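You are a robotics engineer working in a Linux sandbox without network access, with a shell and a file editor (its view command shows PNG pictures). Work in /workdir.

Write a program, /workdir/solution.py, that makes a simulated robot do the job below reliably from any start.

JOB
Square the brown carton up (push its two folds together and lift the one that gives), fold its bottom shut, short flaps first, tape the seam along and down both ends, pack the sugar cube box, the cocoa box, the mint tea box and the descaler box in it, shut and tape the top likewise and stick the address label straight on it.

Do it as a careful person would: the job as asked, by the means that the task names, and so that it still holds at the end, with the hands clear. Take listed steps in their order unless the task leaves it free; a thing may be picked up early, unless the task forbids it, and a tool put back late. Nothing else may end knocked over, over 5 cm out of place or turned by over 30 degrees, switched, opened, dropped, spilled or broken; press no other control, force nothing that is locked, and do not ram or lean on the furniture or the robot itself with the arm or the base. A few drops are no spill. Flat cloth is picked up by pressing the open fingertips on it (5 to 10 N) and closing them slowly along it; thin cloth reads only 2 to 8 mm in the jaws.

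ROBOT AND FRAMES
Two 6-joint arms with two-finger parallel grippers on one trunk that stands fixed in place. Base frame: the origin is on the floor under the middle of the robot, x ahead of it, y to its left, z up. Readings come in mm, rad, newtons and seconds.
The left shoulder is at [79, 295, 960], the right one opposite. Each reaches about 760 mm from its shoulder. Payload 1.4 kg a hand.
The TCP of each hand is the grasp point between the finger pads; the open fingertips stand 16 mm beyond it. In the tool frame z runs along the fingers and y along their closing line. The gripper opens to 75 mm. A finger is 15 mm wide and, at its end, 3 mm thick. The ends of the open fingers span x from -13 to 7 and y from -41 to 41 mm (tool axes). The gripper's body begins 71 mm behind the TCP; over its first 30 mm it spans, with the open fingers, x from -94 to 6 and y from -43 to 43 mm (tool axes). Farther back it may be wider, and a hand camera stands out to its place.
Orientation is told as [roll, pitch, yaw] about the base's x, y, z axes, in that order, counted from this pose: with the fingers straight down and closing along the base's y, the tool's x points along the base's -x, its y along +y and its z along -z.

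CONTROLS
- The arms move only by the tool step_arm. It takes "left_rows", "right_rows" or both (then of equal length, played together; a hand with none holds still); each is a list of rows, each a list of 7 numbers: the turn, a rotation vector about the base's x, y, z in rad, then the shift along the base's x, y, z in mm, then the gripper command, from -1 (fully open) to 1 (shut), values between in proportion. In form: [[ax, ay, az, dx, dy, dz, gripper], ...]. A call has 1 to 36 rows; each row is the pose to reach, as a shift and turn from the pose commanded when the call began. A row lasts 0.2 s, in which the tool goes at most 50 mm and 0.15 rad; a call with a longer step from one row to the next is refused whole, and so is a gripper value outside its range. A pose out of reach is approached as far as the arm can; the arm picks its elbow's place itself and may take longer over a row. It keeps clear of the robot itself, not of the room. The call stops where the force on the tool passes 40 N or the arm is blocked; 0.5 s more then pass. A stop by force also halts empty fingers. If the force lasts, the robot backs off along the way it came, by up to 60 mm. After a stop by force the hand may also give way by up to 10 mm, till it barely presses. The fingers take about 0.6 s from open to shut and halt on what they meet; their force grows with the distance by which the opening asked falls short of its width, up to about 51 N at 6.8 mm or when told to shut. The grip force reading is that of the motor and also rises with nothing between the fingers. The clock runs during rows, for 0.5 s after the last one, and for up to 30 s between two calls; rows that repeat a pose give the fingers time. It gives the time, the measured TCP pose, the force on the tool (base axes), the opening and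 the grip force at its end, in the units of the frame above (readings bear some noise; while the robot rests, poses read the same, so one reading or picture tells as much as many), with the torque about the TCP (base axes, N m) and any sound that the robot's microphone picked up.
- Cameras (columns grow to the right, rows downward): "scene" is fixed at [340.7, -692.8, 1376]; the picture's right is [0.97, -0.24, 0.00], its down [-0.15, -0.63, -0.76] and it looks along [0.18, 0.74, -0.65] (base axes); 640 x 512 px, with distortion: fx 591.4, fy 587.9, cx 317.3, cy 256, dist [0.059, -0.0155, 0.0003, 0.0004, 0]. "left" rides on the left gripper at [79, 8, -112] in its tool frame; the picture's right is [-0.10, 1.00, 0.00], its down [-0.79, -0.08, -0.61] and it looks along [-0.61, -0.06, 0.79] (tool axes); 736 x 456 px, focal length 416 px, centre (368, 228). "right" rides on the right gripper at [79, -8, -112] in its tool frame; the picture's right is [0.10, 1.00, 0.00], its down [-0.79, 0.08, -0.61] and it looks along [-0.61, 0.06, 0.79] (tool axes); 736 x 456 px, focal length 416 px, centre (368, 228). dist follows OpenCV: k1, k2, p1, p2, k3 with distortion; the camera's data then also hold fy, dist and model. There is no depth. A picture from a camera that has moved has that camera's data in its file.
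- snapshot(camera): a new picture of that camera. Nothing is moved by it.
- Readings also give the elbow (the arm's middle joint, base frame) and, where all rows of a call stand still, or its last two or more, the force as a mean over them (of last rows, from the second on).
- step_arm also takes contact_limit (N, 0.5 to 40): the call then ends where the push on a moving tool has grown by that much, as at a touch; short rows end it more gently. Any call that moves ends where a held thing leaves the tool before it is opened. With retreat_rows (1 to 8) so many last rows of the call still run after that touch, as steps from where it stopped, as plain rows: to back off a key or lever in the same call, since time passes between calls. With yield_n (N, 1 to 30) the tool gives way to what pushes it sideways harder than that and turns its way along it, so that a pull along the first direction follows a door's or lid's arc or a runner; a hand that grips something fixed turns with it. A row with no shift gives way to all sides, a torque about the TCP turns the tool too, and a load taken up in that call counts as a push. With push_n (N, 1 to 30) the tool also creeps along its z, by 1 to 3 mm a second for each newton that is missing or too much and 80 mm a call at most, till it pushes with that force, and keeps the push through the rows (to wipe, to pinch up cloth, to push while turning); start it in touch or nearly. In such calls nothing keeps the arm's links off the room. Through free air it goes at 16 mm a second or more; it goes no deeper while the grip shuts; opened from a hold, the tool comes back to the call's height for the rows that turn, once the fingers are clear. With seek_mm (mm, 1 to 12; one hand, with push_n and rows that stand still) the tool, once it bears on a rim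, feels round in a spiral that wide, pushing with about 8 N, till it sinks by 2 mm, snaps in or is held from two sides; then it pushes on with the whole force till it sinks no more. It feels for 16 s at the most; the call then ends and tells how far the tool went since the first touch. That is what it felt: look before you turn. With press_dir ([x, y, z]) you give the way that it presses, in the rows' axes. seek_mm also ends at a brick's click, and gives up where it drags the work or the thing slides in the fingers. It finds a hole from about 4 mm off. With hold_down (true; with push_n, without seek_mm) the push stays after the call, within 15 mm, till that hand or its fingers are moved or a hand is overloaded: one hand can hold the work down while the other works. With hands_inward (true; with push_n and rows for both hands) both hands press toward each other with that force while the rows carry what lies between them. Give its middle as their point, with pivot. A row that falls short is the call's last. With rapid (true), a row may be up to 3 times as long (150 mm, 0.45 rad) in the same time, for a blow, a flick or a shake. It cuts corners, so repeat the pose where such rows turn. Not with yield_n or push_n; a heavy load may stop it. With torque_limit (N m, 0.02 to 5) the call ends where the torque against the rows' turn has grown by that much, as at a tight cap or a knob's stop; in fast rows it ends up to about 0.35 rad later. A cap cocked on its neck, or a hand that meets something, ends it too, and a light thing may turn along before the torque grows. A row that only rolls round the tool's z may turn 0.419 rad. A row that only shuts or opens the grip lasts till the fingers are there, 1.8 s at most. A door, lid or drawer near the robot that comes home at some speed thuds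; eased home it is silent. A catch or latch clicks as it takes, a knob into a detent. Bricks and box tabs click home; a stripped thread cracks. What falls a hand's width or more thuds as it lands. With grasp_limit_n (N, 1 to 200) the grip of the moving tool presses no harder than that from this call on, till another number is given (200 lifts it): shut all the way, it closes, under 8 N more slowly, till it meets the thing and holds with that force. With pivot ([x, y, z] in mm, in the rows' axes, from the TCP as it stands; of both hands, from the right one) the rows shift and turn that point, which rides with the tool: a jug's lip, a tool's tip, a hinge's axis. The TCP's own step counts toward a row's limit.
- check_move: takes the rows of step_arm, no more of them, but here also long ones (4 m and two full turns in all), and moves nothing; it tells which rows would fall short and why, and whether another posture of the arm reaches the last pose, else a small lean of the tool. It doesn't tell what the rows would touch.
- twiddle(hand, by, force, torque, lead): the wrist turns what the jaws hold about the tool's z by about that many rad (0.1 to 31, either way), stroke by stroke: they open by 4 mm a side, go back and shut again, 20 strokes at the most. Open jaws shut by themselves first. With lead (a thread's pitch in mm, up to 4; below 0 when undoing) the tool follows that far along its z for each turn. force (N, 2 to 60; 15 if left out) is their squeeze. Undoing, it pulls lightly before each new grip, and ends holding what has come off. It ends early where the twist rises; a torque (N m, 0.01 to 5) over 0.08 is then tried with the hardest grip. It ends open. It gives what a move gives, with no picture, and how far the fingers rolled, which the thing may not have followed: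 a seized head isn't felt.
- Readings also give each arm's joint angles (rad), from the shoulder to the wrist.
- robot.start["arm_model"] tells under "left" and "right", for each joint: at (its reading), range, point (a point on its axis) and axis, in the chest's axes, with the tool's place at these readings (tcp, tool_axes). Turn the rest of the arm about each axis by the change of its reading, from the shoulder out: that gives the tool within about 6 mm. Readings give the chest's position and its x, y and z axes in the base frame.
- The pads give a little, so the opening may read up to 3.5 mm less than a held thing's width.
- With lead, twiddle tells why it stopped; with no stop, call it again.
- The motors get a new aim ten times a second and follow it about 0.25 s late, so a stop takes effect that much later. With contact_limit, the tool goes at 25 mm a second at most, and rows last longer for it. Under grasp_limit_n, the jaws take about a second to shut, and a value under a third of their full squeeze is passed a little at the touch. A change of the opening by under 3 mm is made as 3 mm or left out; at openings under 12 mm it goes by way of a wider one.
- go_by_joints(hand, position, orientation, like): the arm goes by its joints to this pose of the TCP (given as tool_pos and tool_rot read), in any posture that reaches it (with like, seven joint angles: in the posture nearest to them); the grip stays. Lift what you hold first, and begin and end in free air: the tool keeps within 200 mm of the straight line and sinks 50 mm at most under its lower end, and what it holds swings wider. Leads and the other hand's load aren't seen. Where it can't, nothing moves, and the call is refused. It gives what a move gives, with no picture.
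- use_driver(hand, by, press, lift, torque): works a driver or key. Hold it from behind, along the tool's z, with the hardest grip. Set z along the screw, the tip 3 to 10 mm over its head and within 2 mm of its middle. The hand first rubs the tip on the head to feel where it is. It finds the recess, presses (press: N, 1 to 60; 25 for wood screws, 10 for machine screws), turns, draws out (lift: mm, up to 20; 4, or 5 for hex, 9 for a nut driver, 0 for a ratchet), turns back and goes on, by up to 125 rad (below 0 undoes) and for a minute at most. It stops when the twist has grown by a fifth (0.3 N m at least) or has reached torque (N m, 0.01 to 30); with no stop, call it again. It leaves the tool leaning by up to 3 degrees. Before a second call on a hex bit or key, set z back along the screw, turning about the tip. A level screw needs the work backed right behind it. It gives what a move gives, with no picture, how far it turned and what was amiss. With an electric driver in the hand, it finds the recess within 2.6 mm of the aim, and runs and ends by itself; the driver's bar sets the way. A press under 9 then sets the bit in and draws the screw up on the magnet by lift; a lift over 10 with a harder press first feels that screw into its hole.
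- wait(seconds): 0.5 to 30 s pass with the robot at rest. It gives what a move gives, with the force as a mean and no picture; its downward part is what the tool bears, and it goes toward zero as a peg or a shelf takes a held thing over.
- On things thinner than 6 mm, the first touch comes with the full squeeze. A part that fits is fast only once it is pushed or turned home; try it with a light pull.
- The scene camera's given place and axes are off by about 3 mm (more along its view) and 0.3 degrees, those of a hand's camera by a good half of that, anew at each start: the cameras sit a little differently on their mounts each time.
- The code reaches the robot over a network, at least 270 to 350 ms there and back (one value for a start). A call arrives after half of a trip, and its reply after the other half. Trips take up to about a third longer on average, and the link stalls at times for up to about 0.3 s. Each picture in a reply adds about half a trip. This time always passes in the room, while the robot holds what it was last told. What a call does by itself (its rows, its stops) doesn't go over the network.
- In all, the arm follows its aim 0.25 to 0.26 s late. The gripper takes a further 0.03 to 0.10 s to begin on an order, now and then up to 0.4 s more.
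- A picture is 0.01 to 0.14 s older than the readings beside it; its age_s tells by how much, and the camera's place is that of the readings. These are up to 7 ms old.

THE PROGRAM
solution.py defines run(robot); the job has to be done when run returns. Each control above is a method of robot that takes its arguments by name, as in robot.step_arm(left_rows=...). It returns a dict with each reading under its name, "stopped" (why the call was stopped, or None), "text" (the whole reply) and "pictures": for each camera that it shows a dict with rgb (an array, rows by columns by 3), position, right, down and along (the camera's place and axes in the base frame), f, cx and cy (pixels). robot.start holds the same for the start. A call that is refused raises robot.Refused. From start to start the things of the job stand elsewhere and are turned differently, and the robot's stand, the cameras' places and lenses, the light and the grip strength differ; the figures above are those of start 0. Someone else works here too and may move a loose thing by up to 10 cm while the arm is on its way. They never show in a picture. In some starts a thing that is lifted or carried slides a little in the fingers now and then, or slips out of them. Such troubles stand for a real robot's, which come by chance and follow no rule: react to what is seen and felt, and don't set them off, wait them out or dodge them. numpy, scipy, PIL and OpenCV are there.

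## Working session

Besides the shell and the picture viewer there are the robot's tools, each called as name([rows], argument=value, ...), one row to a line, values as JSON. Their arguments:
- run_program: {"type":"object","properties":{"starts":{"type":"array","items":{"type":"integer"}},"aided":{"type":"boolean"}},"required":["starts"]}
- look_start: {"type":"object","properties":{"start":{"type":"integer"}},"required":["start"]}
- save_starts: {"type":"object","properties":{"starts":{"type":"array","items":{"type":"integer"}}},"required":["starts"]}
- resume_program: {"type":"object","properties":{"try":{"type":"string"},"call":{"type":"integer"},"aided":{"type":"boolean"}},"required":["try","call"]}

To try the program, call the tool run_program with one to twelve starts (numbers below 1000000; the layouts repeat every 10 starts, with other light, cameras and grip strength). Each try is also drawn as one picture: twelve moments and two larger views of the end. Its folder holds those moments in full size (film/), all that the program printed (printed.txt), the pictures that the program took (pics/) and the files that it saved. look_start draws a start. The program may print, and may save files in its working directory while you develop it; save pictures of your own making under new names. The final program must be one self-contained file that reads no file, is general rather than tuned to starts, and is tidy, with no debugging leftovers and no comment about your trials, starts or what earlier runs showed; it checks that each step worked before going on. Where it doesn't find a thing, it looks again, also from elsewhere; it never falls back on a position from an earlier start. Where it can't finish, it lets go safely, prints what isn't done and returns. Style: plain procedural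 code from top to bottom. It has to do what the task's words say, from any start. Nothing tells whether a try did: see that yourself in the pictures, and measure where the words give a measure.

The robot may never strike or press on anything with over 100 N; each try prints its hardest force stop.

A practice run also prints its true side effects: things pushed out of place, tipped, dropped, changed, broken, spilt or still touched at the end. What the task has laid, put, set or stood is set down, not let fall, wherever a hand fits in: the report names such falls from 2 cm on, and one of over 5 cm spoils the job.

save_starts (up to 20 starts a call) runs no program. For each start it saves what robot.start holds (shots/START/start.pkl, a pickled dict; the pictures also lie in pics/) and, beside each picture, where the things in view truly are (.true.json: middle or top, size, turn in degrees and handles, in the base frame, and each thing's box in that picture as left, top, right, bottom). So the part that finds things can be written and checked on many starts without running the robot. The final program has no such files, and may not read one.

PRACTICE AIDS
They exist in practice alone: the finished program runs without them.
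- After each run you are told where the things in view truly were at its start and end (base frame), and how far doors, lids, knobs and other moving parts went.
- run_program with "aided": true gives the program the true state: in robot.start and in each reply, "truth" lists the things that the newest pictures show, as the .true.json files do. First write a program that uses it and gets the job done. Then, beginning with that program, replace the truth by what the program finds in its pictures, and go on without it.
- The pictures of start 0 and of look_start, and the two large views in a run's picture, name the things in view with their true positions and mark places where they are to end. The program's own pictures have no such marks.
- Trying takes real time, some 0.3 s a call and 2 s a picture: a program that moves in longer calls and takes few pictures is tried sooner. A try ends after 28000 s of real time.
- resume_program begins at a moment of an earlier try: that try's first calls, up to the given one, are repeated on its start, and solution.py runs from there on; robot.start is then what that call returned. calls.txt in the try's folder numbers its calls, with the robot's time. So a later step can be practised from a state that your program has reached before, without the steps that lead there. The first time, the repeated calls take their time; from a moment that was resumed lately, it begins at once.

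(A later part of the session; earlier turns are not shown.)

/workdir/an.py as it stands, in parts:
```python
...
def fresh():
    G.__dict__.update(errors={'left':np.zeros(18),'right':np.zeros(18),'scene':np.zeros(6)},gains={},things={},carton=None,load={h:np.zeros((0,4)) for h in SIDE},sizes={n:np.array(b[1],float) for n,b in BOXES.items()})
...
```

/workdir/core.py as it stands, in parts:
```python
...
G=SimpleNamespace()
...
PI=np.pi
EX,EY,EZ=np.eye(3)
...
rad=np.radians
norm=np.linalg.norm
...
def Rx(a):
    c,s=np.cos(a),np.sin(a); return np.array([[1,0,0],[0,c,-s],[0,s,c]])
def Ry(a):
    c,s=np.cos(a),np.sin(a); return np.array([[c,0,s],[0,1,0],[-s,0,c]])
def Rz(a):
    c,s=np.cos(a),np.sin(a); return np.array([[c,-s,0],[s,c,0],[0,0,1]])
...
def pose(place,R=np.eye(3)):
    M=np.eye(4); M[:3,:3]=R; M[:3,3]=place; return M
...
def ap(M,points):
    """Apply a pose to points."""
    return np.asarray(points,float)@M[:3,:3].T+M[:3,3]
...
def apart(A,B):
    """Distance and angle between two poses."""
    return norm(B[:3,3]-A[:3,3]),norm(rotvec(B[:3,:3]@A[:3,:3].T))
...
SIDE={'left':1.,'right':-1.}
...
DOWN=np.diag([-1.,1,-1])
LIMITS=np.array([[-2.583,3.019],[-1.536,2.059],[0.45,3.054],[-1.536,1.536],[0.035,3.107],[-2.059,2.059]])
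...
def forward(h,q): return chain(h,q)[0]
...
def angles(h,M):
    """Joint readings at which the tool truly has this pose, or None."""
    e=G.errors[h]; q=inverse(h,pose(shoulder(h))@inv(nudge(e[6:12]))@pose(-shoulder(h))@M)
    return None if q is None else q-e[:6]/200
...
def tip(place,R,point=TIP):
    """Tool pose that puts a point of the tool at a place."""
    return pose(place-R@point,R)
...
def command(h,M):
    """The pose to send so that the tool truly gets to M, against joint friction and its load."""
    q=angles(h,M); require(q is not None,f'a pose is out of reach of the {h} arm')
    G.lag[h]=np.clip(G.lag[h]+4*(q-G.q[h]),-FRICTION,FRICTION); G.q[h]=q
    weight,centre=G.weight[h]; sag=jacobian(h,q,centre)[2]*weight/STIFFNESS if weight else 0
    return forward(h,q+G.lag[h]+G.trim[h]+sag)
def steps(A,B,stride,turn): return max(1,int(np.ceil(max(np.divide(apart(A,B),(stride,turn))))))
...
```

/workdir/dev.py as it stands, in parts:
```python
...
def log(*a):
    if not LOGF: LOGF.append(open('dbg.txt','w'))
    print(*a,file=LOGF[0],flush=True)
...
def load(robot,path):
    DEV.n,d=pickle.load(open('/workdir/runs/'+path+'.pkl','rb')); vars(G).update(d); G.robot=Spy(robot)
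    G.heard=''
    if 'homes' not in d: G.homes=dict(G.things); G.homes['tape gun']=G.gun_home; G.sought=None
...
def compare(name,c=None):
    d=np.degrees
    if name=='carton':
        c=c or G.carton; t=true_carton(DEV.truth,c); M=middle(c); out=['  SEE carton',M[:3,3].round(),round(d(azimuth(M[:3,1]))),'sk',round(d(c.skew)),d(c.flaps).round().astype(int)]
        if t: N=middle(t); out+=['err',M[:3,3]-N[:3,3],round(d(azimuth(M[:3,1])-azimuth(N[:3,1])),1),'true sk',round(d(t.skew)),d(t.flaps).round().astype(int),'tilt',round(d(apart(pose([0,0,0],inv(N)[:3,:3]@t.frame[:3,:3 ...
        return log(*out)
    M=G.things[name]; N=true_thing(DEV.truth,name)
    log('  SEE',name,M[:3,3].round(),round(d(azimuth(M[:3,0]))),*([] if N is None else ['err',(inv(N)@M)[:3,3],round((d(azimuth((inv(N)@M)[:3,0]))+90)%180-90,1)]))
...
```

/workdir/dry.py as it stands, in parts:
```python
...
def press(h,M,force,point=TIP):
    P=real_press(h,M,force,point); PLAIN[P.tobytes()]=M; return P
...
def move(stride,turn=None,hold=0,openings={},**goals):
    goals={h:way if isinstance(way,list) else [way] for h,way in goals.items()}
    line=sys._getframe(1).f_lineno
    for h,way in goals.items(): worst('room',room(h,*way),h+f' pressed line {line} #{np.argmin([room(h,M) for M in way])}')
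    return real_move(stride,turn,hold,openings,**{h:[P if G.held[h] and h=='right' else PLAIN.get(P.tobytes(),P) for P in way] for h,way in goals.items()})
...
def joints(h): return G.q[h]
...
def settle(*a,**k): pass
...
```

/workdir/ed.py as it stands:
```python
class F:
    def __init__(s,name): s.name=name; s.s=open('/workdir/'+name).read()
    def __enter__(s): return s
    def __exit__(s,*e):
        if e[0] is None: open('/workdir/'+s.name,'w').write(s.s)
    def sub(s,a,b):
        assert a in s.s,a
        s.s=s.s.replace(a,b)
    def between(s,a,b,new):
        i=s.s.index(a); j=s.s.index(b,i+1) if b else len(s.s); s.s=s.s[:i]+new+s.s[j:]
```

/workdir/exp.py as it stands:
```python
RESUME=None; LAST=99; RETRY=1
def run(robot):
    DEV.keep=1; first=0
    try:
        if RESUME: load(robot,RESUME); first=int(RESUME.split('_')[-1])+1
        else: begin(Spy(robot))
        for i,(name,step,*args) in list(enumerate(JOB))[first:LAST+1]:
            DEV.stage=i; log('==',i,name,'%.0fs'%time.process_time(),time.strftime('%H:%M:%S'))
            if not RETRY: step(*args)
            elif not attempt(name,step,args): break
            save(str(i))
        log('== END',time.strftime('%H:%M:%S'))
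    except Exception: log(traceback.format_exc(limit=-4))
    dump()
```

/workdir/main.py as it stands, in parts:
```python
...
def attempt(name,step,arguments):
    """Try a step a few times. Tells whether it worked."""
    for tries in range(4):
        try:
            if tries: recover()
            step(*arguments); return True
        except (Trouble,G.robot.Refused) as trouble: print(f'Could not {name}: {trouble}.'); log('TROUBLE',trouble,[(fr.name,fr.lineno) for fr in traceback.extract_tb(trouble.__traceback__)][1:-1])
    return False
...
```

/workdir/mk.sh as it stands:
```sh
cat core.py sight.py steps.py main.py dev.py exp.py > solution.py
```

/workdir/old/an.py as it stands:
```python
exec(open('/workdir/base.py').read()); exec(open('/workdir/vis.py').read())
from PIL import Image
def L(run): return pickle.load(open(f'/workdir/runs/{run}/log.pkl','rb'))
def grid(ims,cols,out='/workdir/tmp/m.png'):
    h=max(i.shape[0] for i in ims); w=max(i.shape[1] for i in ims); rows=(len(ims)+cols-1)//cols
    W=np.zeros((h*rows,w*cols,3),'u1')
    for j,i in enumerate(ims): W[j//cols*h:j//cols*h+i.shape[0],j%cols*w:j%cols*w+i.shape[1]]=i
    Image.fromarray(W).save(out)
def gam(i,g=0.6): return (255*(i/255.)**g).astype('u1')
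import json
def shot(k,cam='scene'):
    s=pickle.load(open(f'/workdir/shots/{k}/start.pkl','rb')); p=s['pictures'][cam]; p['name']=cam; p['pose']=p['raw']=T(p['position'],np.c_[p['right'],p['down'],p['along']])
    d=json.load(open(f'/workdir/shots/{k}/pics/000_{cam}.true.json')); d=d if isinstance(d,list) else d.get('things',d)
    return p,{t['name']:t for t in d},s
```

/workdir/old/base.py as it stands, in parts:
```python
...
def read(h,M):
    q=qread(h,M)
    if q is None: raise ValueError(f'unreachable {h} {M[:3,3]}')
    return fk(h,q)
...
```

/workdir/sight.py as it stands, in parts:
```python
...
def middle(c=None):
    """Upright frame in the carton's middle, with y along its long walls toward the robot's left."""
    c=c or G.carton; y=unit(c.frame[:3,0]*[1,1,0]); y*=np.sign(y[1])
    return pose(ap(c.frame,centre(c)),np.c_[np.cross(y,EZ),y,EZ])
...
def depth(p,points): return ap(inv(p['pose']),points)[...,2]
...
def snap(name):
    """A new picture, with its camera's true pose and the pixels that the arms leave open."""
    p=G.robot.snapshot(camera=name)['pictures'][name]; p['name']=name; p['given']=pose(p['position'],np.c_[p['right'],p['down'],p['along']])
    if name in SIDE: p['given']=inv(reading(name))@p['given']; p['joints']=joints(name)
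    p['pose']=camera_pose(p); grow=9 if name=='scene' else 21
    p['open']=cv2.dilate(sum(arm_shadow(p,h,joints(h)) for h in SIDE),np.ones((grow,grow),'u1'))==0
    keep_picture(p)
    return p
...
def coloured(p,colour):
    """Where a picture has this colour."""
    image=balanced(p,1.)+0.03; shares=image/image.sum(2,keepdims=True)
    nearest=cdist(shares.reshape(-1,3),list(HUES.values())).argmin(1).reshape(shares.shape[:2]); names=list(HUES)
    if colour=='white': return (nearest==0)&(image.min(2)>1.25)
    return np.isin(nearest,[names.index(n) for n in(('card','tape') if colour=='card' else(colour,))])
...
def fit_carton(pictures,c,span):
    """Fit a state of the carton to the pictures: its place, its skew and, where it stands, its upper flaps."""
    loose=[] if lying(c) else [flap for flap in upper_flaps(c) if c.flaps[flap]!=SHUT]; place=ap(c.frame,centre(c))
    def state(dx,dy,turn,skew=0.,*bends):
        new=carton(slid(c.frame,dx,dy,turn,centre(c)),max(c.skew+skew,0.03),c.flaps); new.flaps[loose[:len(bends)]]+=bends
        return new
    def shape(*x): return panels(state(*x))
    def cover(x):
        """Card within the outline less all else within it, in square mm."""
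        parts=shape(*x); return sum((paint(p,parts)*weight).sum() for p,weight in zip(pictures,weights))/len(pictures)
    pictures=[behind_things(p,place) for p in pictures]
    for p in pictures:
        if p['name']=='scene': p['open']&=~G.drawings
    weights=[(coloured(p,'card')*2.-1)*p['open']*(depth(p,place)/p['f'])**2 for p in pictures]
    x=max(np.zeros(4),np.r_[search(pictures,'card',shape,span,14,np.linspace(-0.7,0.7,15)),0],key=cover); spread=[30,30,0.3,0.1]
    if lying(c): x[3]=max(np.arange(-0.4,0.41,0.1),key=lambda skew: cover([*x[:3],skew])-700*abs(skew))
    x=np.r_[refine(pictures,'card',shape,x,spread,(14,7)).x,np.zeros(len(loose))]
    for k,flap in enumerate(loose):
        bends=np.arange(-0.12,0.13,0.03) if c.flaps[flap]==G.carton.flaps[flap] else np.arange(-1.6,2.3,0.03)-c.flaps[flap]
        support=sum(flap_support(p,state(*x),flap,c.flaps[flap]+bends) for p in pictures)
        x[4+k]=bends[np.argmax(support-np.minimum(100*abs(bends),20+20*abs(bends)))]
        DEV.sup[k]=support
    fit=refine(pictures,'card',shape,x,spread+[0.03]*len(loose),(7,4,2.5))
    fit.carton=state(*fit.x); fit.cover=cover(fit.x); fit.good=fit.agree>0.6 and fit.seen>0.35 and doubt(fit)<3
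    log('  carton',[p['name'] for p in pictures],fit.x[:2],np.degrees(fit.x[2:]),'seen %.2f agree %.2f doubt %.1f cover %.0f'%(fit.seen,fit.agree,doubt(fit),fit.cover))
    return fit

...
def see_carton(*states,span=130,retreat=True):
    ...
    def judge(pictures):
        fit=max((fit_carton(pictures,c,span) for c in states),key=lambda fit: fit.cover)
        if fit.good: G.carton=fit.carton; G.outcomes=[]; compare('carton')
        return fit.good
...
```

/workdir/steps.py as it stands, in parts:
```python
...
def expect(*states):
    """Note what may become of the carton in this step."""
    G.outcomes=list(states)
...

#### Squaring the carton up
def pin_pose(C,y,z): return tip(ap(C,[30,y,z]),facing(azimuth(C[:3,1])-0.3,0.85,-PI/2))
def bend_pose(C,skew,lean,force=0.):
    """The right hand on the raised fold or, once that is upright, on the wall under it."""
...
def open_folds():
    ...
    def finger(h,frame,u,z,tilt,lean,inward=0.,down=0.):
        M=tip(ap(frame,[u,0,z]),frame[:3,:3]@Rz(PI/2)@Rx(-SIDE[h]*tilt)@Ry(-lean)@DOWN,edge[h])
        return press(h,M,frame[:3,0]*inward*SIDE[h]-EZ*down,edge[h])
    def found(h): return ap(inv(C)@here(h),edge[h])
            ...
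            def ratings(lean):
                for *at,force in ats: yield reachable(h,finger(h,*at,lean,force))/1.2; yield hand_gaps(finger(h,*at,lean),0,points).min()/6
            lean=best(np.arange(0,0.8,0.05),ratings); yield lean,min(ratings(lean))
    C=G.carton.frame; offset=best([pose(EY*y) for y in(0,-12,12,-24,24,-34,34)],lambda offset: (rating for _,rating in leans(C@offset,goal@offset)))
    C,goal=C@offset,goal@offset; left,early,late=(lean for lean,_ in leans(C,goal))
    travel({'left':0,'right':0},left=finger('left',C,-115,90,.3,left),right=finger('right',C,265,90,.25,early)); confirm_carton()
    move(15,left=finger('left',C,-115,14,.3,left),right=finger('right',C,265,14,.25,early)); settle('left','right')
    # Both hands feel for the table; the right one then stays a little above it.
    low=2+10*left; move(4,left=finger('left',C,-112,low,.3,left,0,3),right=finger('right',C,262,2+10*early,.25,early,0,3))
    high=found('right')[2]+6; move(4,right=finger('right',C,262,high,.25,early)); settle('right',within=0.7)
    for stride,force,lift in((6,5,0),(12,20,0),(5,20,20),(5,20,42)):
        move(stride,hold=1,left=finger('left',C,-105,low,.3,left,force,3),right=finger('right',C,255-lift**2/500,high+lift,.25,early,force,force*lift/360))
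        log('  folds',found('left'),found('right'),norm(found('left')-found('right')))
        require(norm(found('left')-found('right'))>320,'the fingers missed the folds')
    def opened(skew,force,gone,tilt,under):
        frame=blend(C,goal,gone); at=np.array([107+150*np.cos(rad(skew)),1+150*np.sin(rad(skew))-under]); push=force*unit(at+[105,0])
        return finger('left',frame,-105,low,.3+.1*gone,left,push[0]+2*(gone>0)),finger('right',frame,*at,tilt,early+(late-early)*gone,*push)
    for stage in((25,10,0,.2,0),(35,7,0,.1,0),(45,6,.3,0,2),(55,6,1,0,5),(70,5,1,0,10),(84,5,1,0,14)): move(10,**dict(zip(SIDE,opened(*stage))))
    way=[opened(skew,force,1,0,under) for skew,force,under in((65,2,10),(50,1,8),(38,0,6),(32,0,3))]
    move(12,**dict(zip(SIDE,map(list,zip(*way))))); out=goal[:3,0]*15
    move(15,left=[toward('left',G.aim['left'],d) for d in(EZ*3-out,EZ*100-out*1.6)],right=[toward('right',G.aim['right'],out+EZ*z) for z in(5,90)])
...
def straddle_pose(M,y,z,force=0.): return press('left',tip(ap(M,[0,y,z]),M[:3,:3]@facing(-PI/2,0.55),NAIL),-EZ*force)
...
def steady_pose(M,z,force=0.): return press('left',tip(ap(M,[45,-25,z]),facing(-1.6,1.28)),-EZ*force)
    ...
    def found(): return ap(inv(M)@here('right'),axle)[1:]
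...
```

```bash
cd /workdir && python3 - <<'E'
from ed import F
with F('core.py') as f:
    f.sub("    return forward(h,q+G.lag[h]+G.trim[h]+sag)","    return forward(h,np.clip(q+G.lag[h]+G.trim[h]+sag,LIMITS[:,0]+0.01,LIMITS[:,1]-0.01))")
with F('sight.py') as f:
    f.sub("    weights=[(coloured(p,'card')*2.-1)*p['open']*(depth(p,place)/p['f'])**2 for p in pictures]","    weights=[(coloured(p,'card')*2.-1)*p['open']*(depth(p,middle()[:3,3])/p['f'])**2 for p in pictures]")
    f.sub("key=lambda fit: fit.cover)\n        if fit.good: G.carton=fit.carton; G.outcomes=[]; compare('carton')","key=lambda fit: fit.cover+2e4*fit.agree)\n        if fit.good: G.carton=fit.carton; compare('carton')")
with F('main.py') as f:
    f.sub("            step(*arguments); return True","            step(*arguments); expect(); return True")
with F('steps.py') as f:
    f.sub("for stride,force,lift in((6,5,0),(12,20,0),(5,20,20),(5,20,42)):","for stride,force,lift in((6,5,0),(12,SQUEEZE,0),(5,SQUEEZE,20),(5,SQUEEZE,42)):")
    f.sub("#### Squaring the carton up\n","#### Squaring the carton up\nSQUEEZE=13\n")
E
grep -n SAVED runs/096_start25/dbg.txt; sed -i "1s/.*/RESUME='096_start25\/st_1'; LAST=3; RETRY=0/" exp.py; sh mk.sh; grep -n "range" start0/*.txt 2>/dev/null | head -3; python3 - <<'E'
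import pickle
s=pickle.load(open('/workdir/shots/0/start.pkl','rb'))
for h in('left','right'): print([ (round(j['range'][0],3),round(j['range'][1],3)) for j in s['arm_model'][h]['joints']] if 'joints' in s['arm_model'][h] else s['arm_model'][h].keys())
E
```

```text
46:SAVED 0 call 60
64:SAVED 1 call 62
dict_keys(['at', 'range', 'point', 'axis', 'slides', 'tcp', 'tool_axes'])
dict_keys(['at', 'range', 'point', 'axis', 'slides', 'tcp', 'tool_axes'])
```

resume_program(try="096_start25", call=62, aided=true)

```text
start 25: the program ran to its end; ended at 145 s after 13 calls; force stops 0; side effects: parcel right is still touched; picture: runs/097_start25/film.png
truly, at the start (base frame, mm): brown carton middle [508.0, -119.0, 752.0], turned -74.0 degrees; sugar cube box middle [424.0, 153.0, 768.0], turned 20.0 degrees; brown carton inside top [465.0, -131.0, 828.0], turned -74.0 degrees; cocoa box middle [412.0, 259.0, 770.0], turned -13.0 degrees; mint tea box middle [537.0, 156.0, 770.0], turned -15.0 degrees; descaler box middle [534.0, 264.0, 765.0], turned -2.0 degrees; address label middle [668.0, 182.0, 825.0], turned -69.0 degrees; brown carton left bottom flap middle [418.0, -113.0, 758.0], turned to 0.0 degrees (shut 90.0, open 0.0); brown carton front bottom flap middle [423.0, -143.0, 752.0], turned to 0.0 degrees (shut 90.0, open 0.0); brown carton left wall middle [500.0, -90.0, 758.0], turned to 2.0 degrees (shut 90.0, open 0.0); brown carton back bottom flap middle [464.0, -287.0, 761.0], turned to 0.0 degrees (shut 90.0, open 0.0); brown carton right bottom flap middle [477.0, -315.0, 754.0], turned to -0.0 degrees (shut 90.0, open 0.0); brown carton left top flap middle [582.0, -66.0, 758.0], turned to 0.0 degrees (shut 90.0, open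 0.0); brown carton back wall middle [550.0, -263.0, 761.0], turned to 178.0 degrees (shut 90.0, open 0.0); brown carton front top flap middle [594.0, -94.0, 752.0], turned to 0.0 degrees (shut 90.0, open 0.0); brown carton right wall middle [558.0, -292.0, 754.0], turned to 2.0 degrees (shut 90.0, open 0.0)
truly, at the end (base frame, mm): brown carton middle [500.0, -87.0, 752.0], turned -75.0 degrees; sugar cube box middle [424.0, 153.0, 768.0], turned 20.0 degrees; brown carton inside top [457.0, -99.0, 828.0], turned -75.0 degrees; cocoa box middle [412.0, 259.0, 770.0], turned -13.0 degrees; mint tea box middle [537.0, 156.0, 770.0], turned -15.0 degrees; descaler box middle [534.0, 264.0, 765.0], turned -2.0 degrees; address label middle [668.0, 182.0, 825.0], turned -69.0 degrees; brown carton left wall middle [493.0, -58.0, 758.0], turned to 2.0 degrees (shut 90.0, open 0.0); brown carton left top flap middle [575.0, -37.0, 758.0], turned to 0.0 degrees (shut 90.0, open 0.0); brown carton right wall middle [546.0, -262.0, 754.0], turned to 2.0 degrees (shut 90.0, open 0.0); brown carton front top flap middle [586.0, -65.0, 752.0], turned to 0.0 degrees (shut 90.0, open 0.0); brown carton back wall middle [539.0, -232.0, 761.0], turned to 178.0 degrees (shut 90.0, open 0.0); brown carton left bottom flap middle [411.0, -80.0, 758.0], turned to 0.0 degrees (shut 90.0, open 0.0); brown carton right bottom flap middle [464.0, -283.0, 754.0], turned to -0.0 degrees (shut 90.0, open 0.0); red tape gun middle [503.0, -462.0, 779.0], turned 3.0 degrees; brown carton front bottom flap middle [415.0, -110.0, 752.0], turned to 0.0 degrees (shut 90.0, open 0.0)
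truly, parts that move: brown carton left bottom flap turns from 90 (shut) to 0 (open) degrees: 0 at the start, 0 to 0 on the way, 0 at the end; brown carton front bottom flap turns from 90 (shut) to 0 (open) degrees: 0 at the start, 0 to 0 on the way, 0 at the end; brown carton left wall turns from 90 (shut) to 0 (open) degrees: 2 at the start, 2 to 2 on the way, 2 at the end; brown carton back bottom flap turns from 90 (shut) to 0 (open) degrees: 0 at the start, 0 to 0 on the way, 0 at the end; brown carton right bottom flap turns from 90 (shut) to 0 (open) degrees: -0 at the start, -0 to -0 on the way, -0 at the end; brown carton left top flap turns from 90 (shut) to 0 (open) degrees: 0 at the start, 0 to 0 on the way, 0 at the end; brown carton back wall turns from 90 (shut) to 0 (open) degrees: 178 at the start, 178 to 178 on the way, 178 at the end; brown carton front top flap turns from 90 (shut) to 0 (open) degrees: 0 at the start, 0 to 0 on the way, 0 at the end
```

```bash
cd /workdir && python3 - <<'E'
import pickle
s=pickle.load(open('/workdir/shots/0/start.pkl','rb'))
for h in('left','right'): print(s['arm_model'][h]['range'])
E
D=$(ls -dt runs/*/ | head -1); grep -e '^#7[4-9]' -e '^#8' -e folds -e SEE -e Trouble $D/dbg.txt | grep -v 'best of' | tr -s ' ' | cut -c1-200
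```

```text
[[-2.58309, 3.01942], [-1.53589, 2.05949], [0.0, 0.0], [0.03491, 3.05433], [-1.53589, 1.53589], [0.03491, 3.10669], [-2.05949, 2.05949]]
[[-2.58309, 3.01942], [-1.53589, 2.05949], [0.0, 0.0], [0.03491, 3.05433], [-1.53589, 1.53589], [0.03491, 3.10669], [-2.05949, 2.05949]]
 SEE carton [ 533. -191. 756.] 106 sk 2 [0 0 0 0 0 0 0 0] err [ 3.8 -0.3 -0.3] 0.0 true sk 2 [0 0 0 0 0 0 0 0] tilt 0
#74 t=142 R [ 598.6 -372.2 770.1] e=[-1.6 0.7 -0.2] F=[ 6.5 -2. -1.7] w=0.0; 
#75 t=144 L [509.8 -25.2 767.6] e=[5.3 2.3 0.7] F=[-0.3 -0.2 0.5] w=0.0; R [ 577.6 -338.3 767.6] e=[-5.8 -5.4 -0.8] F=[ 6. -3.3 -1.8] w=0.0; 
 folds [-81.7 3.9 4.2] [221. -12.9 6. ] 303.11417156600527
 File "solution.py", line 783, in open_folds
 require(norm(found('left')-found('right'))>320,'the fingers missed the folds')
 if not condition: raise Trouble(complaint)
<run_path>.Trouble: the fingers missed the folds
```

```bash
cd /workdir && D=$(ls -dt runs/*/ | head -1); grep -e '^#' -e folds $D/dbg.txt | grep -v 'best of' | tr -s ' ' | cut -c1-200; for r in 096_start25 096_start23 096_start24; do grep -e '  folds' -e TROUBLE runs/$r/dbg.txt | grep -v 'best of' | tr -s ' ' | cut -c1-100 | head -8; echo; done
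```

```text
#63 t=123 L [497.7 4.5 854.6] e=[ 0.4 -0.2 0.5] F=[-11.8 6.4 -1.6] w=0.0; 
#64 t=127 R [ 599.1 -376.4 852.7] e=[-2. -0.6 0.8] F=[-7. 1. 0.4] w=0.0; 
#66 t=130 L [497.2 4.3 780.4] e=[-0.1 -0.3 2.3] F=[-6. 2.6 1. ] w=0.0; R [ 601.7 -375.8 778.7] e=[ 0.8 -0. 2.9] F=[ 3.7 -1.9 0.8] w=0.0; 
#67 t=131 L [495. 4.5 773.5] e=[-2.5 -0.1 -4.7] F=[-8.7 5.2 0.4] w=0.0; R [ 600. -375.2 774.1] e=[-1.1 0.7 -1.8] F=[-9.1 1.7 0.5] w=0.0; 
#68 t=133 L [496.3 3.7 776.7] e=[-1.2 -0.8 -1.5] F=[ 4.9 -2.2 -1.5] w=0.0; R [ 599.7 -375. 773.4] e=[-1.4 0.8 -2.5] F=[-6.4 1.6 -0.4] w=0.0; 
#69 t=134 L [497.5 4.3 775.4] e=[ 0. -0.3 -2.8] F=[-3. 1.8 -0.4] w=0.0; R [ 602.3 -375.6 778. ] e=[1.2 0.2 2.1] F=[ 3.2 -0.9 1.1] w=0.0; 
#70 t=136 L [494. 7.8 754.5] e=[ 2. -1.1 1.5] F=[ 1.9 -0.2 1. ] w=0.0; R [ 599.9 -374.6 764.5] e=[ 9.4 -0.7 10.4] F=[10. -3.1 5.4] w=0.0; 
#71 t=138 R [ 603.1 -373.5 768.6] e=[ 3. -0.7 -1.7] F=[-0.7 -0.6 -0.7] w=0.0; 
#72 t=139 R [ 601.4 -372. 768.7] e=[ 1.2 1. -1.5] F=[12.4 -3.5 -2.4] w=0.0; 
#73 t=141 R [ 602. -373.3 770.8] e=[ 1.8 -0.3 0.6] F=[ 6.7 -2.8 -1.9] w=0.0; 
#74 t=142 R [ 598.6 -372.2 770.1] e=[-1.6 0.7 -0.2] F=[ 6.5 -2. -1.7] w=0.0; 
#75 t=144 L [509.8 -25.2 767.6] e=[5.3 2.3 0.7] F=[-0.3 -0.2 0.5] w=0.0; R [ 577.6 -338.3 767.6] e=[-5.8 -5.4 -0.8] F=[ 6. -3.3 -1.8] w=0.0; 
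 folds [-81.7 3.9 4.2] [221. -12.9 6. ] 303.11417156600527
 File "solution.py", line 783, in open_folds
 require(norm(found('left')-found('right'))>320,'the fingers missed the folds')
<run_path>.Trouble: the fingers missed the folds
 folds [-103.9 -1. -4.5] [244.3 -4.4 8.9] 348.4718583649119
TROUBLE a move was cut short (stopped in row 10 (left hand): the arm was blocked (hand on something 
 folds [-102.2 1.3 -6. ] [246.7 -5.5 8.1] 349.2755844614819
TROUBLE a move was cut short (stopped in row 10 (left hand): the arm was blocked (hand on something 
 folds [-80.5 3.1 9.5] [220.7 -6.7 7.4] 301.32925696494664
TROUBLE the fingers missed the folds [('open_folds', 782)]
 folds [-82.2 1.2 3.8] [223.5 -3.7 9.5] 305.8197689107468
TROUBLE the fingers missed the folds [('open_folds', 782)]

 folds [-100.9 -9.8 -1.4] [249.9 8. 10. ] 351.40558886648637
 folds [-95. -10.4 0.5] [244.6 12.7 12. ] 340.58882358851946
 folds [-93.8 -10.9 0.6] [244.1 11.5 28.4] 339.75575449920336
 folds [-91.5 -11.8 0.8] [240.4 11.1 50.8] 336.48519121499754

 folds [-104.9 0.4 -1.9] [250.8 -5.3 7.2] 355.89341586667626
 folds [-100.5 1. 1.1] [245.4 -6.9 7. ] 346.10927234194236
 folds [-99.5 2.1 2.1] [244.8 -3.1 26.2] 345.20112180955374
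 folds [-98.8 1.6 1.3] [240.5 -3.5 48.5] 342.63442082621174
TROUBLE a move was cut short (out of reach) [('overbend', 799), ('move', 194)]
TROUBLE a move was cut short (out of reach) [('recover', 1197), ('free_hands', 1194), ('park', 295),
TROUBLE a move was cut short (out of reach) [('overbend', 799), ('move', 194)]
TROUBLE a move was cut short (out of reach) [('recover', 1197), ('free_hands', 1194), ('park', 295),
```

```bash
cd /workdir && python3 - <<'E'
from ed import F
with F('steps.py') as f:
    f.sub("""    low=2+10*left; move(4,left=finger('left',C,-112,low,.3,left,0,3),right=finger('right',C,262,2+10*early,.25,early,0,3))
    high=found('right')[2]+6; move(4,right=finger('right',C,262,high,.25,early)); settle('right',within=0.7)
""","""    move(4,hold=1,left=finger('left',C,-115,10*left-16,.3,left),right=finger('right',C,265,10*early-12,.25,early))
    low,high=found('left')[2],found('right')[2]+6; log('  table',low,high-6,left,early)
    move(4,left=finger('left',C,-112,low,.3,left,0,3),right=finger('right',C,262,high,.25,early)); settle('right',within=0.7)
""")
E
sh mk.sh
```

```text
(no output)
```

resume_program(try="096_start25", call=62, aided=true)

```text
start 25: the program ran to its end; ended at 177 s after 27 calls; force stops 0; side effects: none; picture: runs/098_start25/film.png
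truly, at the start (base frame, mm): brown carton middle [508.0, -119.0, 752.0], turned -74.0 degrees; sugar cube box middle [424.0, 153.0, 768.0], turned 20.0 degrees; brown carton inside top [465.0, -131.0, 828.0], turned -74.0 degrees; cocoa box middle [412.0, 259.0, 770.0], turned -13.0 degrees; mint tea box middle [537.0, 156.0, 770.0], turned -15.0 degrees; descaler box middle [534.0, 264.0, 765.0], turned -2.0 degrees; address label middle [668.0, 182.0, 825.0], turned -69.0 degrees; brown carton left bottom flap middle [418.0, -113.0, 758.0], turned to 0.0 degrees (shut 90.0, open 0.0); brown carton front bottom flap middle [423.0, -143.0, 752.0], turned to 0.0 degrees (shut 90.0, open 0.0); brown carton left wall middle [500.0, -90.0, 758.0], turned to 2.0 degrees (shut 90.0, open 0.0); brown carton back bottom flap middle [464.0, -287.0, 761.0], turned to 0.0 degrees (shut 90.0, open 0.0); brown carton right bottom flap middle [477.0, -315.0, 754.0], turned to -0.0 degrees (shut 90.0, open 0.0); brown carton left top flap middle [582.0, -66.0, 758.0], turned to 0.0 degrees (shut 90.0, open 0.0); brown carton back wall middle [550.0, -263.0, 761.0], turned to 178.0 degrees (shut 90.0, open 0.0); brown carton front top flap middle [594.0, -94.0, 752.0], turned to 0.0 degrees (shut 90.0, open 0.0); brown carton right wall middle [558.0, -292.0, 754.0], turned to 2.0 degrees (shut 90.0, open 0.0)
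truly, at the end (base frame, mm): sugar cube box middle [424.0, 153.0, 768.0], turned 20.0 degrees; brown carton inside top [445.0, -74.0, 829.0], turned -88.0 degrees; cocoa box middle [412.0, 259.0, 770.0], turned -13.0 degrees; mint tea box middle [537.0, 156.0, 770.0], turned -15.0 degrees; descaler box middle [534.0, 264.0, 765.0], turned -2.0 degrees; address label middle [668.0, 182.0, 825.0], turned -69.0 degrees; teal t-shirt middle [488.0, 492.0, 799.0], its own corners (two of the hem, then the upper outer ends) [[495.0, 400.0, 758.0], [470.0, 503.0, 757.0], [611.0, 412.0, 767.0], [428.0, 425.0, 756.0]], the middle of its top edge [519.0, 601.0, 759.0], 12% lying open; kit crate middle [510.0, 501.0, 792.0], turned 0.0 degrees; red tape gun middle [502.0, -462.0, 779.0], turned 3.0 degrees; brown carton right bottom flap middle [409.0, -255.0, 754.0], turned to -0.0 degrees (shut 90.0, open 0.0); brown carton back bottom flap middle [405.0, -225.0, 761.0], turned to 0.3 degrees (shut 90.0, open 0.0)
truly, parts that move: brown carton left bottom flap turns from 90 (shut) to 0 (open) degrees: 0 at the start, 0 to 0.1 on the way, 0.1 at the end; brown carton front bottom flap turns from 90 (shut) to 0 (open) degrees: 0 at the start, 0 to 0 on the way, -0 at the end; brown carton left wall turns from 90 (shut) to 0 (open) degrees: 2 at the start, 2 to 2.1 on the way, 2 at the end; brown carton back bottom flap turns from 90 (shut) to 0 (open) degrees: 0 at the start, 0 to 0.3 on the way, 0.3 at the end; brown carton right bottom flap turns from 90 (shut) to 0 (open) degrees: -0 at the start, -0 to -0 on the way, -0 at the end; brown carton left top flap turns from 90 (shut) to 0 (open) degrees: 0 at the start, 0 to 0.1 on the way, 0.1 at the end; brown carton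 back wall turns from 90 (shut) to 0 (open) degrees: 178 at the start, 177.9 to 178 on the way, 178 at the end; brown carton front top flap turns from 90 (shut) to 0 (open) degrees: 0 at the start, 0 to 0.1 on the way, 0 at the end
```

```bash
cd /workdir && D=$(ls -dt runs/*/ | head -1); grep -e '^#7[0-9]' -e '^#8' -e folds -e SEE -e Trouble -e table $D/dbg.txt | grep -v 'best of' | tr -s ' ' | cut -c1-170
```

```text
 SEE carton [ 533. -191. 756.] 106 sk 2 [0 0 0 0 0 0 0 0] err [ 3.7 -0.4 -0.3] 0.1 true sk 2 [0 0 0 0 0 0 0 0] tilt 0
#70 t=136 L [498.5 4.4 754.4] e=[ 1.1 -0.2 5.8] F=[-5.6 3. 4.3] w=0.0; R [ 602.7 -376.3 764.1] e=[ 1.8 -0.5 9.8] F=[-8.8 2.2 4.6] w=0.0; 
 table -9.725945725706458 2.244803951764373 0.05 0.45
#71 t=138 L [498.2 4.1 754.6] e=[ 6.7 -5.4 13.9] F=[-3.5 0.6 4.2] w=0.0; R [ 602.8 -375.2 767. ] e=[ 2.7 -2.3 -3. ] F=[13.1 -4.7 -3.3] w=0.0; 
#72 t=140 R [ 594.6 -369.3 767.4] e=[-5.9 3.7 -2.9] F=[ 2. -1. -1.8] w=0.0; 
#73 t=141 R [ 597.8 -372.7 770.7] e=[-2.6 0.3 0.5] F=[-2.1 0.9 -1.8] w=0.0; 
#74 t=142 R [ 600.2 -373.2 769.6] e=[-0. -0.3 -0.5] F=[11.3 -2.9 -1. ] w=0.0; 
#75 t=145 L [501.7 -4.8 755.2] e=[-3.6 23.7 -0.3] F=[-8.4 10.1 3. ] w=0.0; R [ 591.6 -356.2 769. ] e=[ 8.9 -24.1 0.8] F=[11.4 -8.4 -2.9] w=0.0; 
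 folds [-104.6 1.4 -8.8] [242.9 -4. 7.3] 347.99244379973396
#76 t=147 L [502.4 -6.7 756.7] e=[-16.2 71.2 -29.7] F=[-0.4 11.4 2.1] w=0.0; R [ 588.4 -353.2 767.6] e=[ 33.7 -72.8 -3.1] F=[ 1.9 -10.9 -0.9] w=0.0; 
 folds [-102.5 1.7 -7.3] [239. -6.2 5.8] 341.81788371385477
#77 t=149 L [504.9 -8. 757.1] e=[-13.6 69.8 -29.2] F=[ 2.2 10.6 -0.2] w=0.0; R [ 590.3 -354.5 784.8] e=[ 36.8 -74.4 -3.7] F=[ 1.2 -10.9 -2.1] w=0.0; 
 folds [-100.4 3.7 -6.8] [240.9 -4.8 22.9] 342.72928218234904
#78 t=151 L [505.5 -8.3 757.2] e=[-13. 69.5 -29.1] F=[ 2.1 9.4 -0.1] w=0.0; R [ 589.8 -352.9 809.5] e=[ 38. -74.6 1.5] F=[ 1.8 -11.6 -1. ] w=0.0; 
 folds [-99.9 4.3 -6.7] [239.3 -4.9 47.6] 343.6646227348106
#79 t=152 L [504.9 -7.1 757.2] e=[-14.3 58.7 -32.2] F=[-5.1 10.6 -2.4] w=0.0; R [ 589.4 -350.4 819.7] e=[ 30.5 -61. 2.1] F=[ 5.8 -9.9 -0.7] w=0.0; 
#80 t=154 L [504.1 -6. 755.6] e=[-10.3 41.1 -21.7] F=[-5.2 8. 1.7] w=0.0; R [ 590.9 -344.2 846.7] e=[ 25.6 -49.2 8.4] F=[ 8.8 -9.3 0.8] w=0.0; 
#81 t=156 L [505.5 2.4 756.3] e=[ -9.1 41.6 -21.7] F=[-8.6 9.4 1.3] w=0.0; R [ 567.5 -332.1 869.7] e=[ 19.7 -53.1 10.6] F=[ 1. -9.3 0.1] w=0.0; 
#82 t=158 L [511.8 30.6 755.5] e=[ -0.6 40. -15.6] F=[-5.5 7. 0.3] w=0.0; R [ 517.2 -302.2 893.1] e=[ 5.9 -60.4 14.4] F=[ -6.4 -10.8 1.2] w=0.0; 
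#83 t=159 L [512.5 32.6 755.6] e=[ -0.7 35.9 -12.7] F=[-0.9 5.5 2.5] w=0.0; R [ 516.8 -290.6 911.6] e=[ 4.5 -78.1 20.2] F=[-11.5 -14.9 2.1] w=0.0; 
#84 t=161 L [512.5 33.2 755.6] e=[ -0.7 35.5 -12.3] F=[1.1 5.3 2.6] w=0.0; R [ 518.4 -279.8 925.7] e=[ 6. -103.2 31.3] F=[ -8.4 -19. 3.9] w=0.0; 
#85 t=165 L [513.3 37.7 755.3] e=[-1.8 15.2 -2.6] F=[3.3 0.4 2.8] w=0.0; R [ 516.4 -318.7 850.2] e=[ 2.2 -1.4 7.2] F=[2. 0.7 2.4] w=0.0; 
#86 t=168 L [515.4 50.5 851.6] e=[ 0.5 3.6 -6.1] F=[-2.3 -0.3 -2.4] w=0.0; R [ 514.6 -331.7 939.6] e=[0.5 0.8 6.6] F=[-8.1 0.3 -3. ] w=0.0; 
#87 t=173 L [246.2 527.5 996.9] e=[-0.8 -0. 0.5] F=[1.9 2.9 1.4] w=0.0; 
#88 t=176 R [ 241.7 -526.7 1005.2] e=[ 0.6 -0.1 3. ] F=[ 1.9 -2.7 2.1] w=0.0; 
 SEE carton [ 495. -148. 755.] 92 sk 2 [0 0 0 0 0 0 0 0]
 File "solution.py", line 792, in open_folds
 if not condition: raise Trouble(complaint)
<run_path>.Trouble: the carton stayed flat
```

```bash
cd /workdir && cp steps.py steps_keep.py && python3 - <<'E'
from ed import F
with F('steps.py') as f:
    f.sub("for stride,force,lift in((6,5,0),(12,SQUEEZE,0),(5,SQUEEZE,20),(5,SQUEEZE,42)):","for stride,force,lift in((6,5,0),(12,13,0),*[(6,f,0) for f in np.arange(16,32,1.5)]):")
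    f.sub("        log('  folds',found('left'),found('right'),norm(found('left')-found('right')))","        log('  folds',force,found('left'),found('right'),norm(found('left')-found('right')),[(G.q[h]+G.lag[h]+G.trim[h]-joints(h))*100 for h in SIDE]); compare('carton',fit_carton([snap('scene')],G.carton,30).carton)")
E
sh mk.sh; cp steps_keep.py steps.py
```

```text
(no output)
```

resume_program(try="096_start25", call=62, aided=true)

```text
start 25: the program ran to its end; ended at 151 s after 17 calls; force stops 0; side effects: parcel right is still touched; picture: runs/099_start25/film.png
truly, at the start (base frame, mm): brown carton middle [508.0, -119.0, 752.0], turned -74.0 degrees; sugar cube box middle [424.0, 153.0, 768.0], turned 20.0 degrees; brown carton inside top [465.0, -131.0, 828.0], turned -74.0 degrees; cocoa box middle [412.0, 259.0, 770.0], turned -13.0 degrees; mint tea box middle [537.0, 156.0, 770.0], turned -15.0 degrees; descaler box middle [534.0, 264.0, 765.0], turned -2.0 degrees; address label middle [668.0, 182.0, 825.0], turned -69.0 degrees; brown carton left bottom flap middle [418.0, -113.0, 758.0], turned to 0.0 degrees (shut 90.0, open 0.0); brown carton front bottom flap middle [423.0, -143.0, 752.0], turned to 0.0 degrees (shut 90.0, open 0.0); brown carton left wall middle [500.0, -90.0, 758.0], turned to 2.0 degrees (shut 90.0, open 0.0); brown carton back bottom flap middle [464.0, -287.0, 761.0], turned to 0.0 degrees (shut 90.0, open 0.0); brown carton right bottom flap middle [477.0, -315.0, 754.0], turned to -0.0 degrees (shut 90.0, open 0.0); brown carton left top flap middle [582.0, -66.0, 758.0], turned to 0.0 degrees (shut 90.0, open 0.0); brown carton back wall middle [550.0, -263.0, 761.0], turned to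 178.0 degrees (shut 90.0, open 0.0); brown carton front top flap middle [594.0, -94.0, 752.0], turned to 0.0 degrees (shut 90.0, open 0.0); brown carton right wall middle [558.0, -292.0, 754.0], turned to 2.0 degrees (shut 90.0, open 0.0)
truly, at the end (base frame, mm): sugar cube box middle [424.0, 153.0, 768.0], turned 20.0 degrees; brown carton inside top [464.0, -125.0, 828.0], turned -74.0 degrees; cocoa box middle [412.0, 259.0, 770.0], turned -13.0 degrees; mint tea box middle [537.0, 156.0, 770.0], turned -15.0 degrees; descaler box middle [534.0, 264.0, 765.0], turned -2.0 degrees; address label middle [668.0, 182.0, 825.0], turned -69.0 degrees; brown carton right wall middle [556.0, -286.0, 754.0], turned to 2.0 degrees (shut 90.0, open 0.0); brown carton left wall middle [499.0, -84.0, 758.0], turned to 2.0 degrees (shut 90.0, open 0.0); brown carton left top flap middle [581.0, -61.0, 758.0], turned to 0.0 degrees (shut 90.0, open 0.0); red tape gun middle [503.0, -462.0, 779.0], turned 3.0 degrees; brown carton back wall middle [548.0, -257.0, 761.0], turned to 178.0 degrees (shut 90.0, open 0.0); brown carton right bottom flap middle [474.0, -309.0, 754.0], turned to -0.0 degrees (shut 90.0, open 0.0); brown carton front top flap middle [593.0, -89.0, 752.0], turned to 0.0 degrees (shut 90.0, open 0.0); brown carton back top flap middle [633.0, -233.0, 761.0], turned to 0.0 degrees (shut 90.0, open 0.0); brown carton left bottom flap middle [417.0, -107.0, 758.0], turned to 0.0 degrees (shut 90.0, open 0.0); brown carton back bottom flap middle [462.0, -281.0, 761.0], turned to 0.0 degrees (shut 90.0, open 0.0)
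truly, parts that move: brown carton left bottom flap turns from 90 (shut) to 0 (open) degrees: 0 at the start, 0 to 0 on the way, 0 at the end; brown carton front bottom flap turns from 90 (shut) to 0 (open) degrees: 0 at the start, 0 to 0 on the way, 0 at the end; brown carton left wall turns from 90 (shut) to 0 (open) degrees: 2 at the start, 2 to 2 on the way, 2 at the end; brown carton back bottom flap turns from 90 (shut) to 0 (open) degrees: 0 at the start, 0 to 0 on the way, 0 at the end; brown carton right bottom flap turns from 90 (shut) to 0 (open) degrees: -0 at the start, -0 to -0 on the way, -0 at the end; brown carton left top flap turns from 90 (shut) to 0 (open) degrees: 0 at the start, 0 to 0 on the way, 0 at the end; brown carton back wall turns from 90 (shut) to 0 (open) degrees: 178 at the start, 178 to 178 on the way, 178 at the end; brown carton front top flap turns from 90 (shut) to 0 (open) degrees: 0 at the start, 0 to 0 on the way, 0 at the end
```

```bash
cd /workdir && D=$(ls -dt runs/*/ | head -1); grep -e '^#7[6-9]' -e '^#[89]' -e folds -e SEE -e Trouble -e table $D/dbg.txt | grep -v 'best of' | tr -s ' ' | sed 's/SEE.*true//' | cut -c1-250
```

```text
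  sk 2 [0 0 0 0 0 0 0 0] tilt 0
 table -8.874573301267418 3.206959514283904 0.05 0.45
 folds 5 [-103.4 4.2 -8.1] [245.1 -5.3 9.6] 349.0223724760751 [array([ 2.3, 1.8, -2.6, -6.3, -4.3, 2.2]), array([ 3.3, -1. , -0. , 5.4, -6.6, 2.3])]
  sk 2 [0 0 0 0 0 0 0 0] tilt 0
#77 t=148 L [505.1 -7.9 757.4] e=[-13.3 70. -29.7] F=[-1.7 10.7 0.2] w=0.0; R [ 588.7 -354.6 770.9] e=[ 33.9 -74.4 -0.8] F=[ -3.6 -10. 0.1] w=0.0; 
 folds 13 [-100.6 4.1 -6.5] [240.5 -6.4 9.1] 341.59630144006564 [array([ 5.5, -1.8, -4.4, -19.8, -12.8, 5. ]), array([ 7.9, 2. , 1.7, 13.8, -18.7, 5.4])]
  sk 2 [0 0 0 0 0 0 0 0] tilt 0
#79 t=151 L [504.9 -0.1 756.1] e=[-16.4 96.3 -44.5] F=[2.1 0.6 0. ] w=0.0; R [ 595.8 -364.4 769.5] e=[ 52.3 -103. -5. ] F=[ 1.3 -0.8 -0.5] w=0.0; ['stops so far: 1', 'stopped in row 5 (left hand): the arm was blocked (hand on something outside); the 
 File "solution.py", line 782, in open_folds
 raise Trouble(f"a move was cut short ({G.last['stopped'] or 'out of reach'})")
<run_path>.Trouble: a move was cut short (stopped in row 5 (left hand): the arm was blocked (hand on something outside); the commanded pose is now the measured one)
```

```bash
cd /workdir && cat > t.py <<'E'
exec(open('an.py').read()); exec(open('steps.py').read())
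fresh()
edge={h:np.array([-3,-3.3*SIDE[h],16]) for h in SIDE}
def finger(h,frame,u,z,tilt,lean,inward=0.,down=0.):
    M=tip(ap(frame,[u,0,z]),frame[:3,:3]@Rz(PI/2)@Rx(-SIDE[h]*tilt)@Ry(-lean)@DOWN,edge[h])
    return press(h,M,frame[:3,0]*inward*SIDE[h]-EZ*down,edge[h])
LAY=[(504,-58,-106),(527,2,-111),(455,44,-90),(481,-40,-99),(405,-56,-90),(508,-119,-74),(404,-16,-71),(528,-33,-98),(417,-5,-76),(457,-44,-97),(495,-35,-90)]
def show(h,A,B): return '%s %s %3.0f|'%(((angles(h,B)-angles(h,A))*100).round().astype(int),(angles(h,B)[2:4]*100).round().astype(int),apart(A,B)[0])
for k,(x,y,a) in enumerate(LAY):
    C=pose([x,y,750],Rz(rad(a))); out=[]
    for h,u,tilt,lean in (('left',-105,.3,0.15),('right',255,.25,0.2)):
        A,B=finger(h,C,u,2,tilt,lean),finger(h,C,u,2,tilt,lean,20,3*(h=='left'))
        out.append(show(h,A,B) if angles(h,A) is not None else '--')
    print(k,*out)
M=pose([475,-100,877],Rz(rad(50)))
print('steady',show('left',steady_pose(M,58),steady_pose(M,58,12)),'straddle',show('left',straddle_pose(M,45,52),straddle_pose(M,45,52,13)))
M=pose([520,-85,804],Rz(rad(50)))
print('steady',show('left',steady_pose(M,58),steady_pose(M,58,12)),'straddle',show('left',straddle_pose(M,45,52),straddle_pose(M,45,52,13)))
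E
python3 t.py; tail -3 runs/099_start25/calls.txt | cut -c1-300; grep -h blocked runs/099_start25/dbg.txt | tail -2 | cut -c150-600
```

```text
0 [ 13   1   0  -5 -32   7] [ 56 101] 121| [  9  -1  -1  -7 -35   8] [197  26]  94|
1 -- [  8  -2  -4 -20 -31   8] [198   6] 110|
2 [ 10   0  -1 -11 -31   7] [169  36]  96| [ 10  -1  -1  -5 -35   8] [179  37]  99|
3 [ 12   1  -1 -10 -31   7] [117  62] 110| [  9   0  -1  -2 -35   8] [191  36]  95|
4 [  9  -1  -4 -22 -28   7] [175  14] 108| [  9   1   2   9 -35   8] [204  48]  94|
5 [  8  -2  -6 -35 -20   7] [123  21] 136| --
6 [  6  -2  -7 -34 -21   7] [207 -18] 133| [ 10   2   3  17 -34   8] [151  86] 114|
7 [ 13   1   0  -9 -32   7] [75 85] 119| [ 11   0  -1  -3 -35   8] [162  48] 105|
8 [  7  -2  -6 -29 -24   7] [199  -7] 118| [ 10   1   2  12 -35   8] [159  74] 109|
9 [ 11   0  -2 -13 -31   7] [138  47] 106| [  9   0   0   0 -35   8] [197  37]  92|
10 [ 11   0  -2 -17 -30   7] [129  45] 111| [ 11   0   1   5 -35   8] [156  63] 107|
steady [ 0  8  6 15 11  0] [131  28]  95| straddle [ 0  8  6 13 -1  0] [113  96]  82|
steady [ 0  9  5 13 12  0] [107  30]  99| straddle [ 0  9  6 13  0  0] [118  76]  90|
77 147.9 s step_arm
78 148.2 s snapshot
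79 151.2 s step_arm
.0; ['stops so far: 1', 'stopped in row 5 (left hand): the arm was blocked (hand on something outside); the commanded pose is now the measured one']
e measured one)
```

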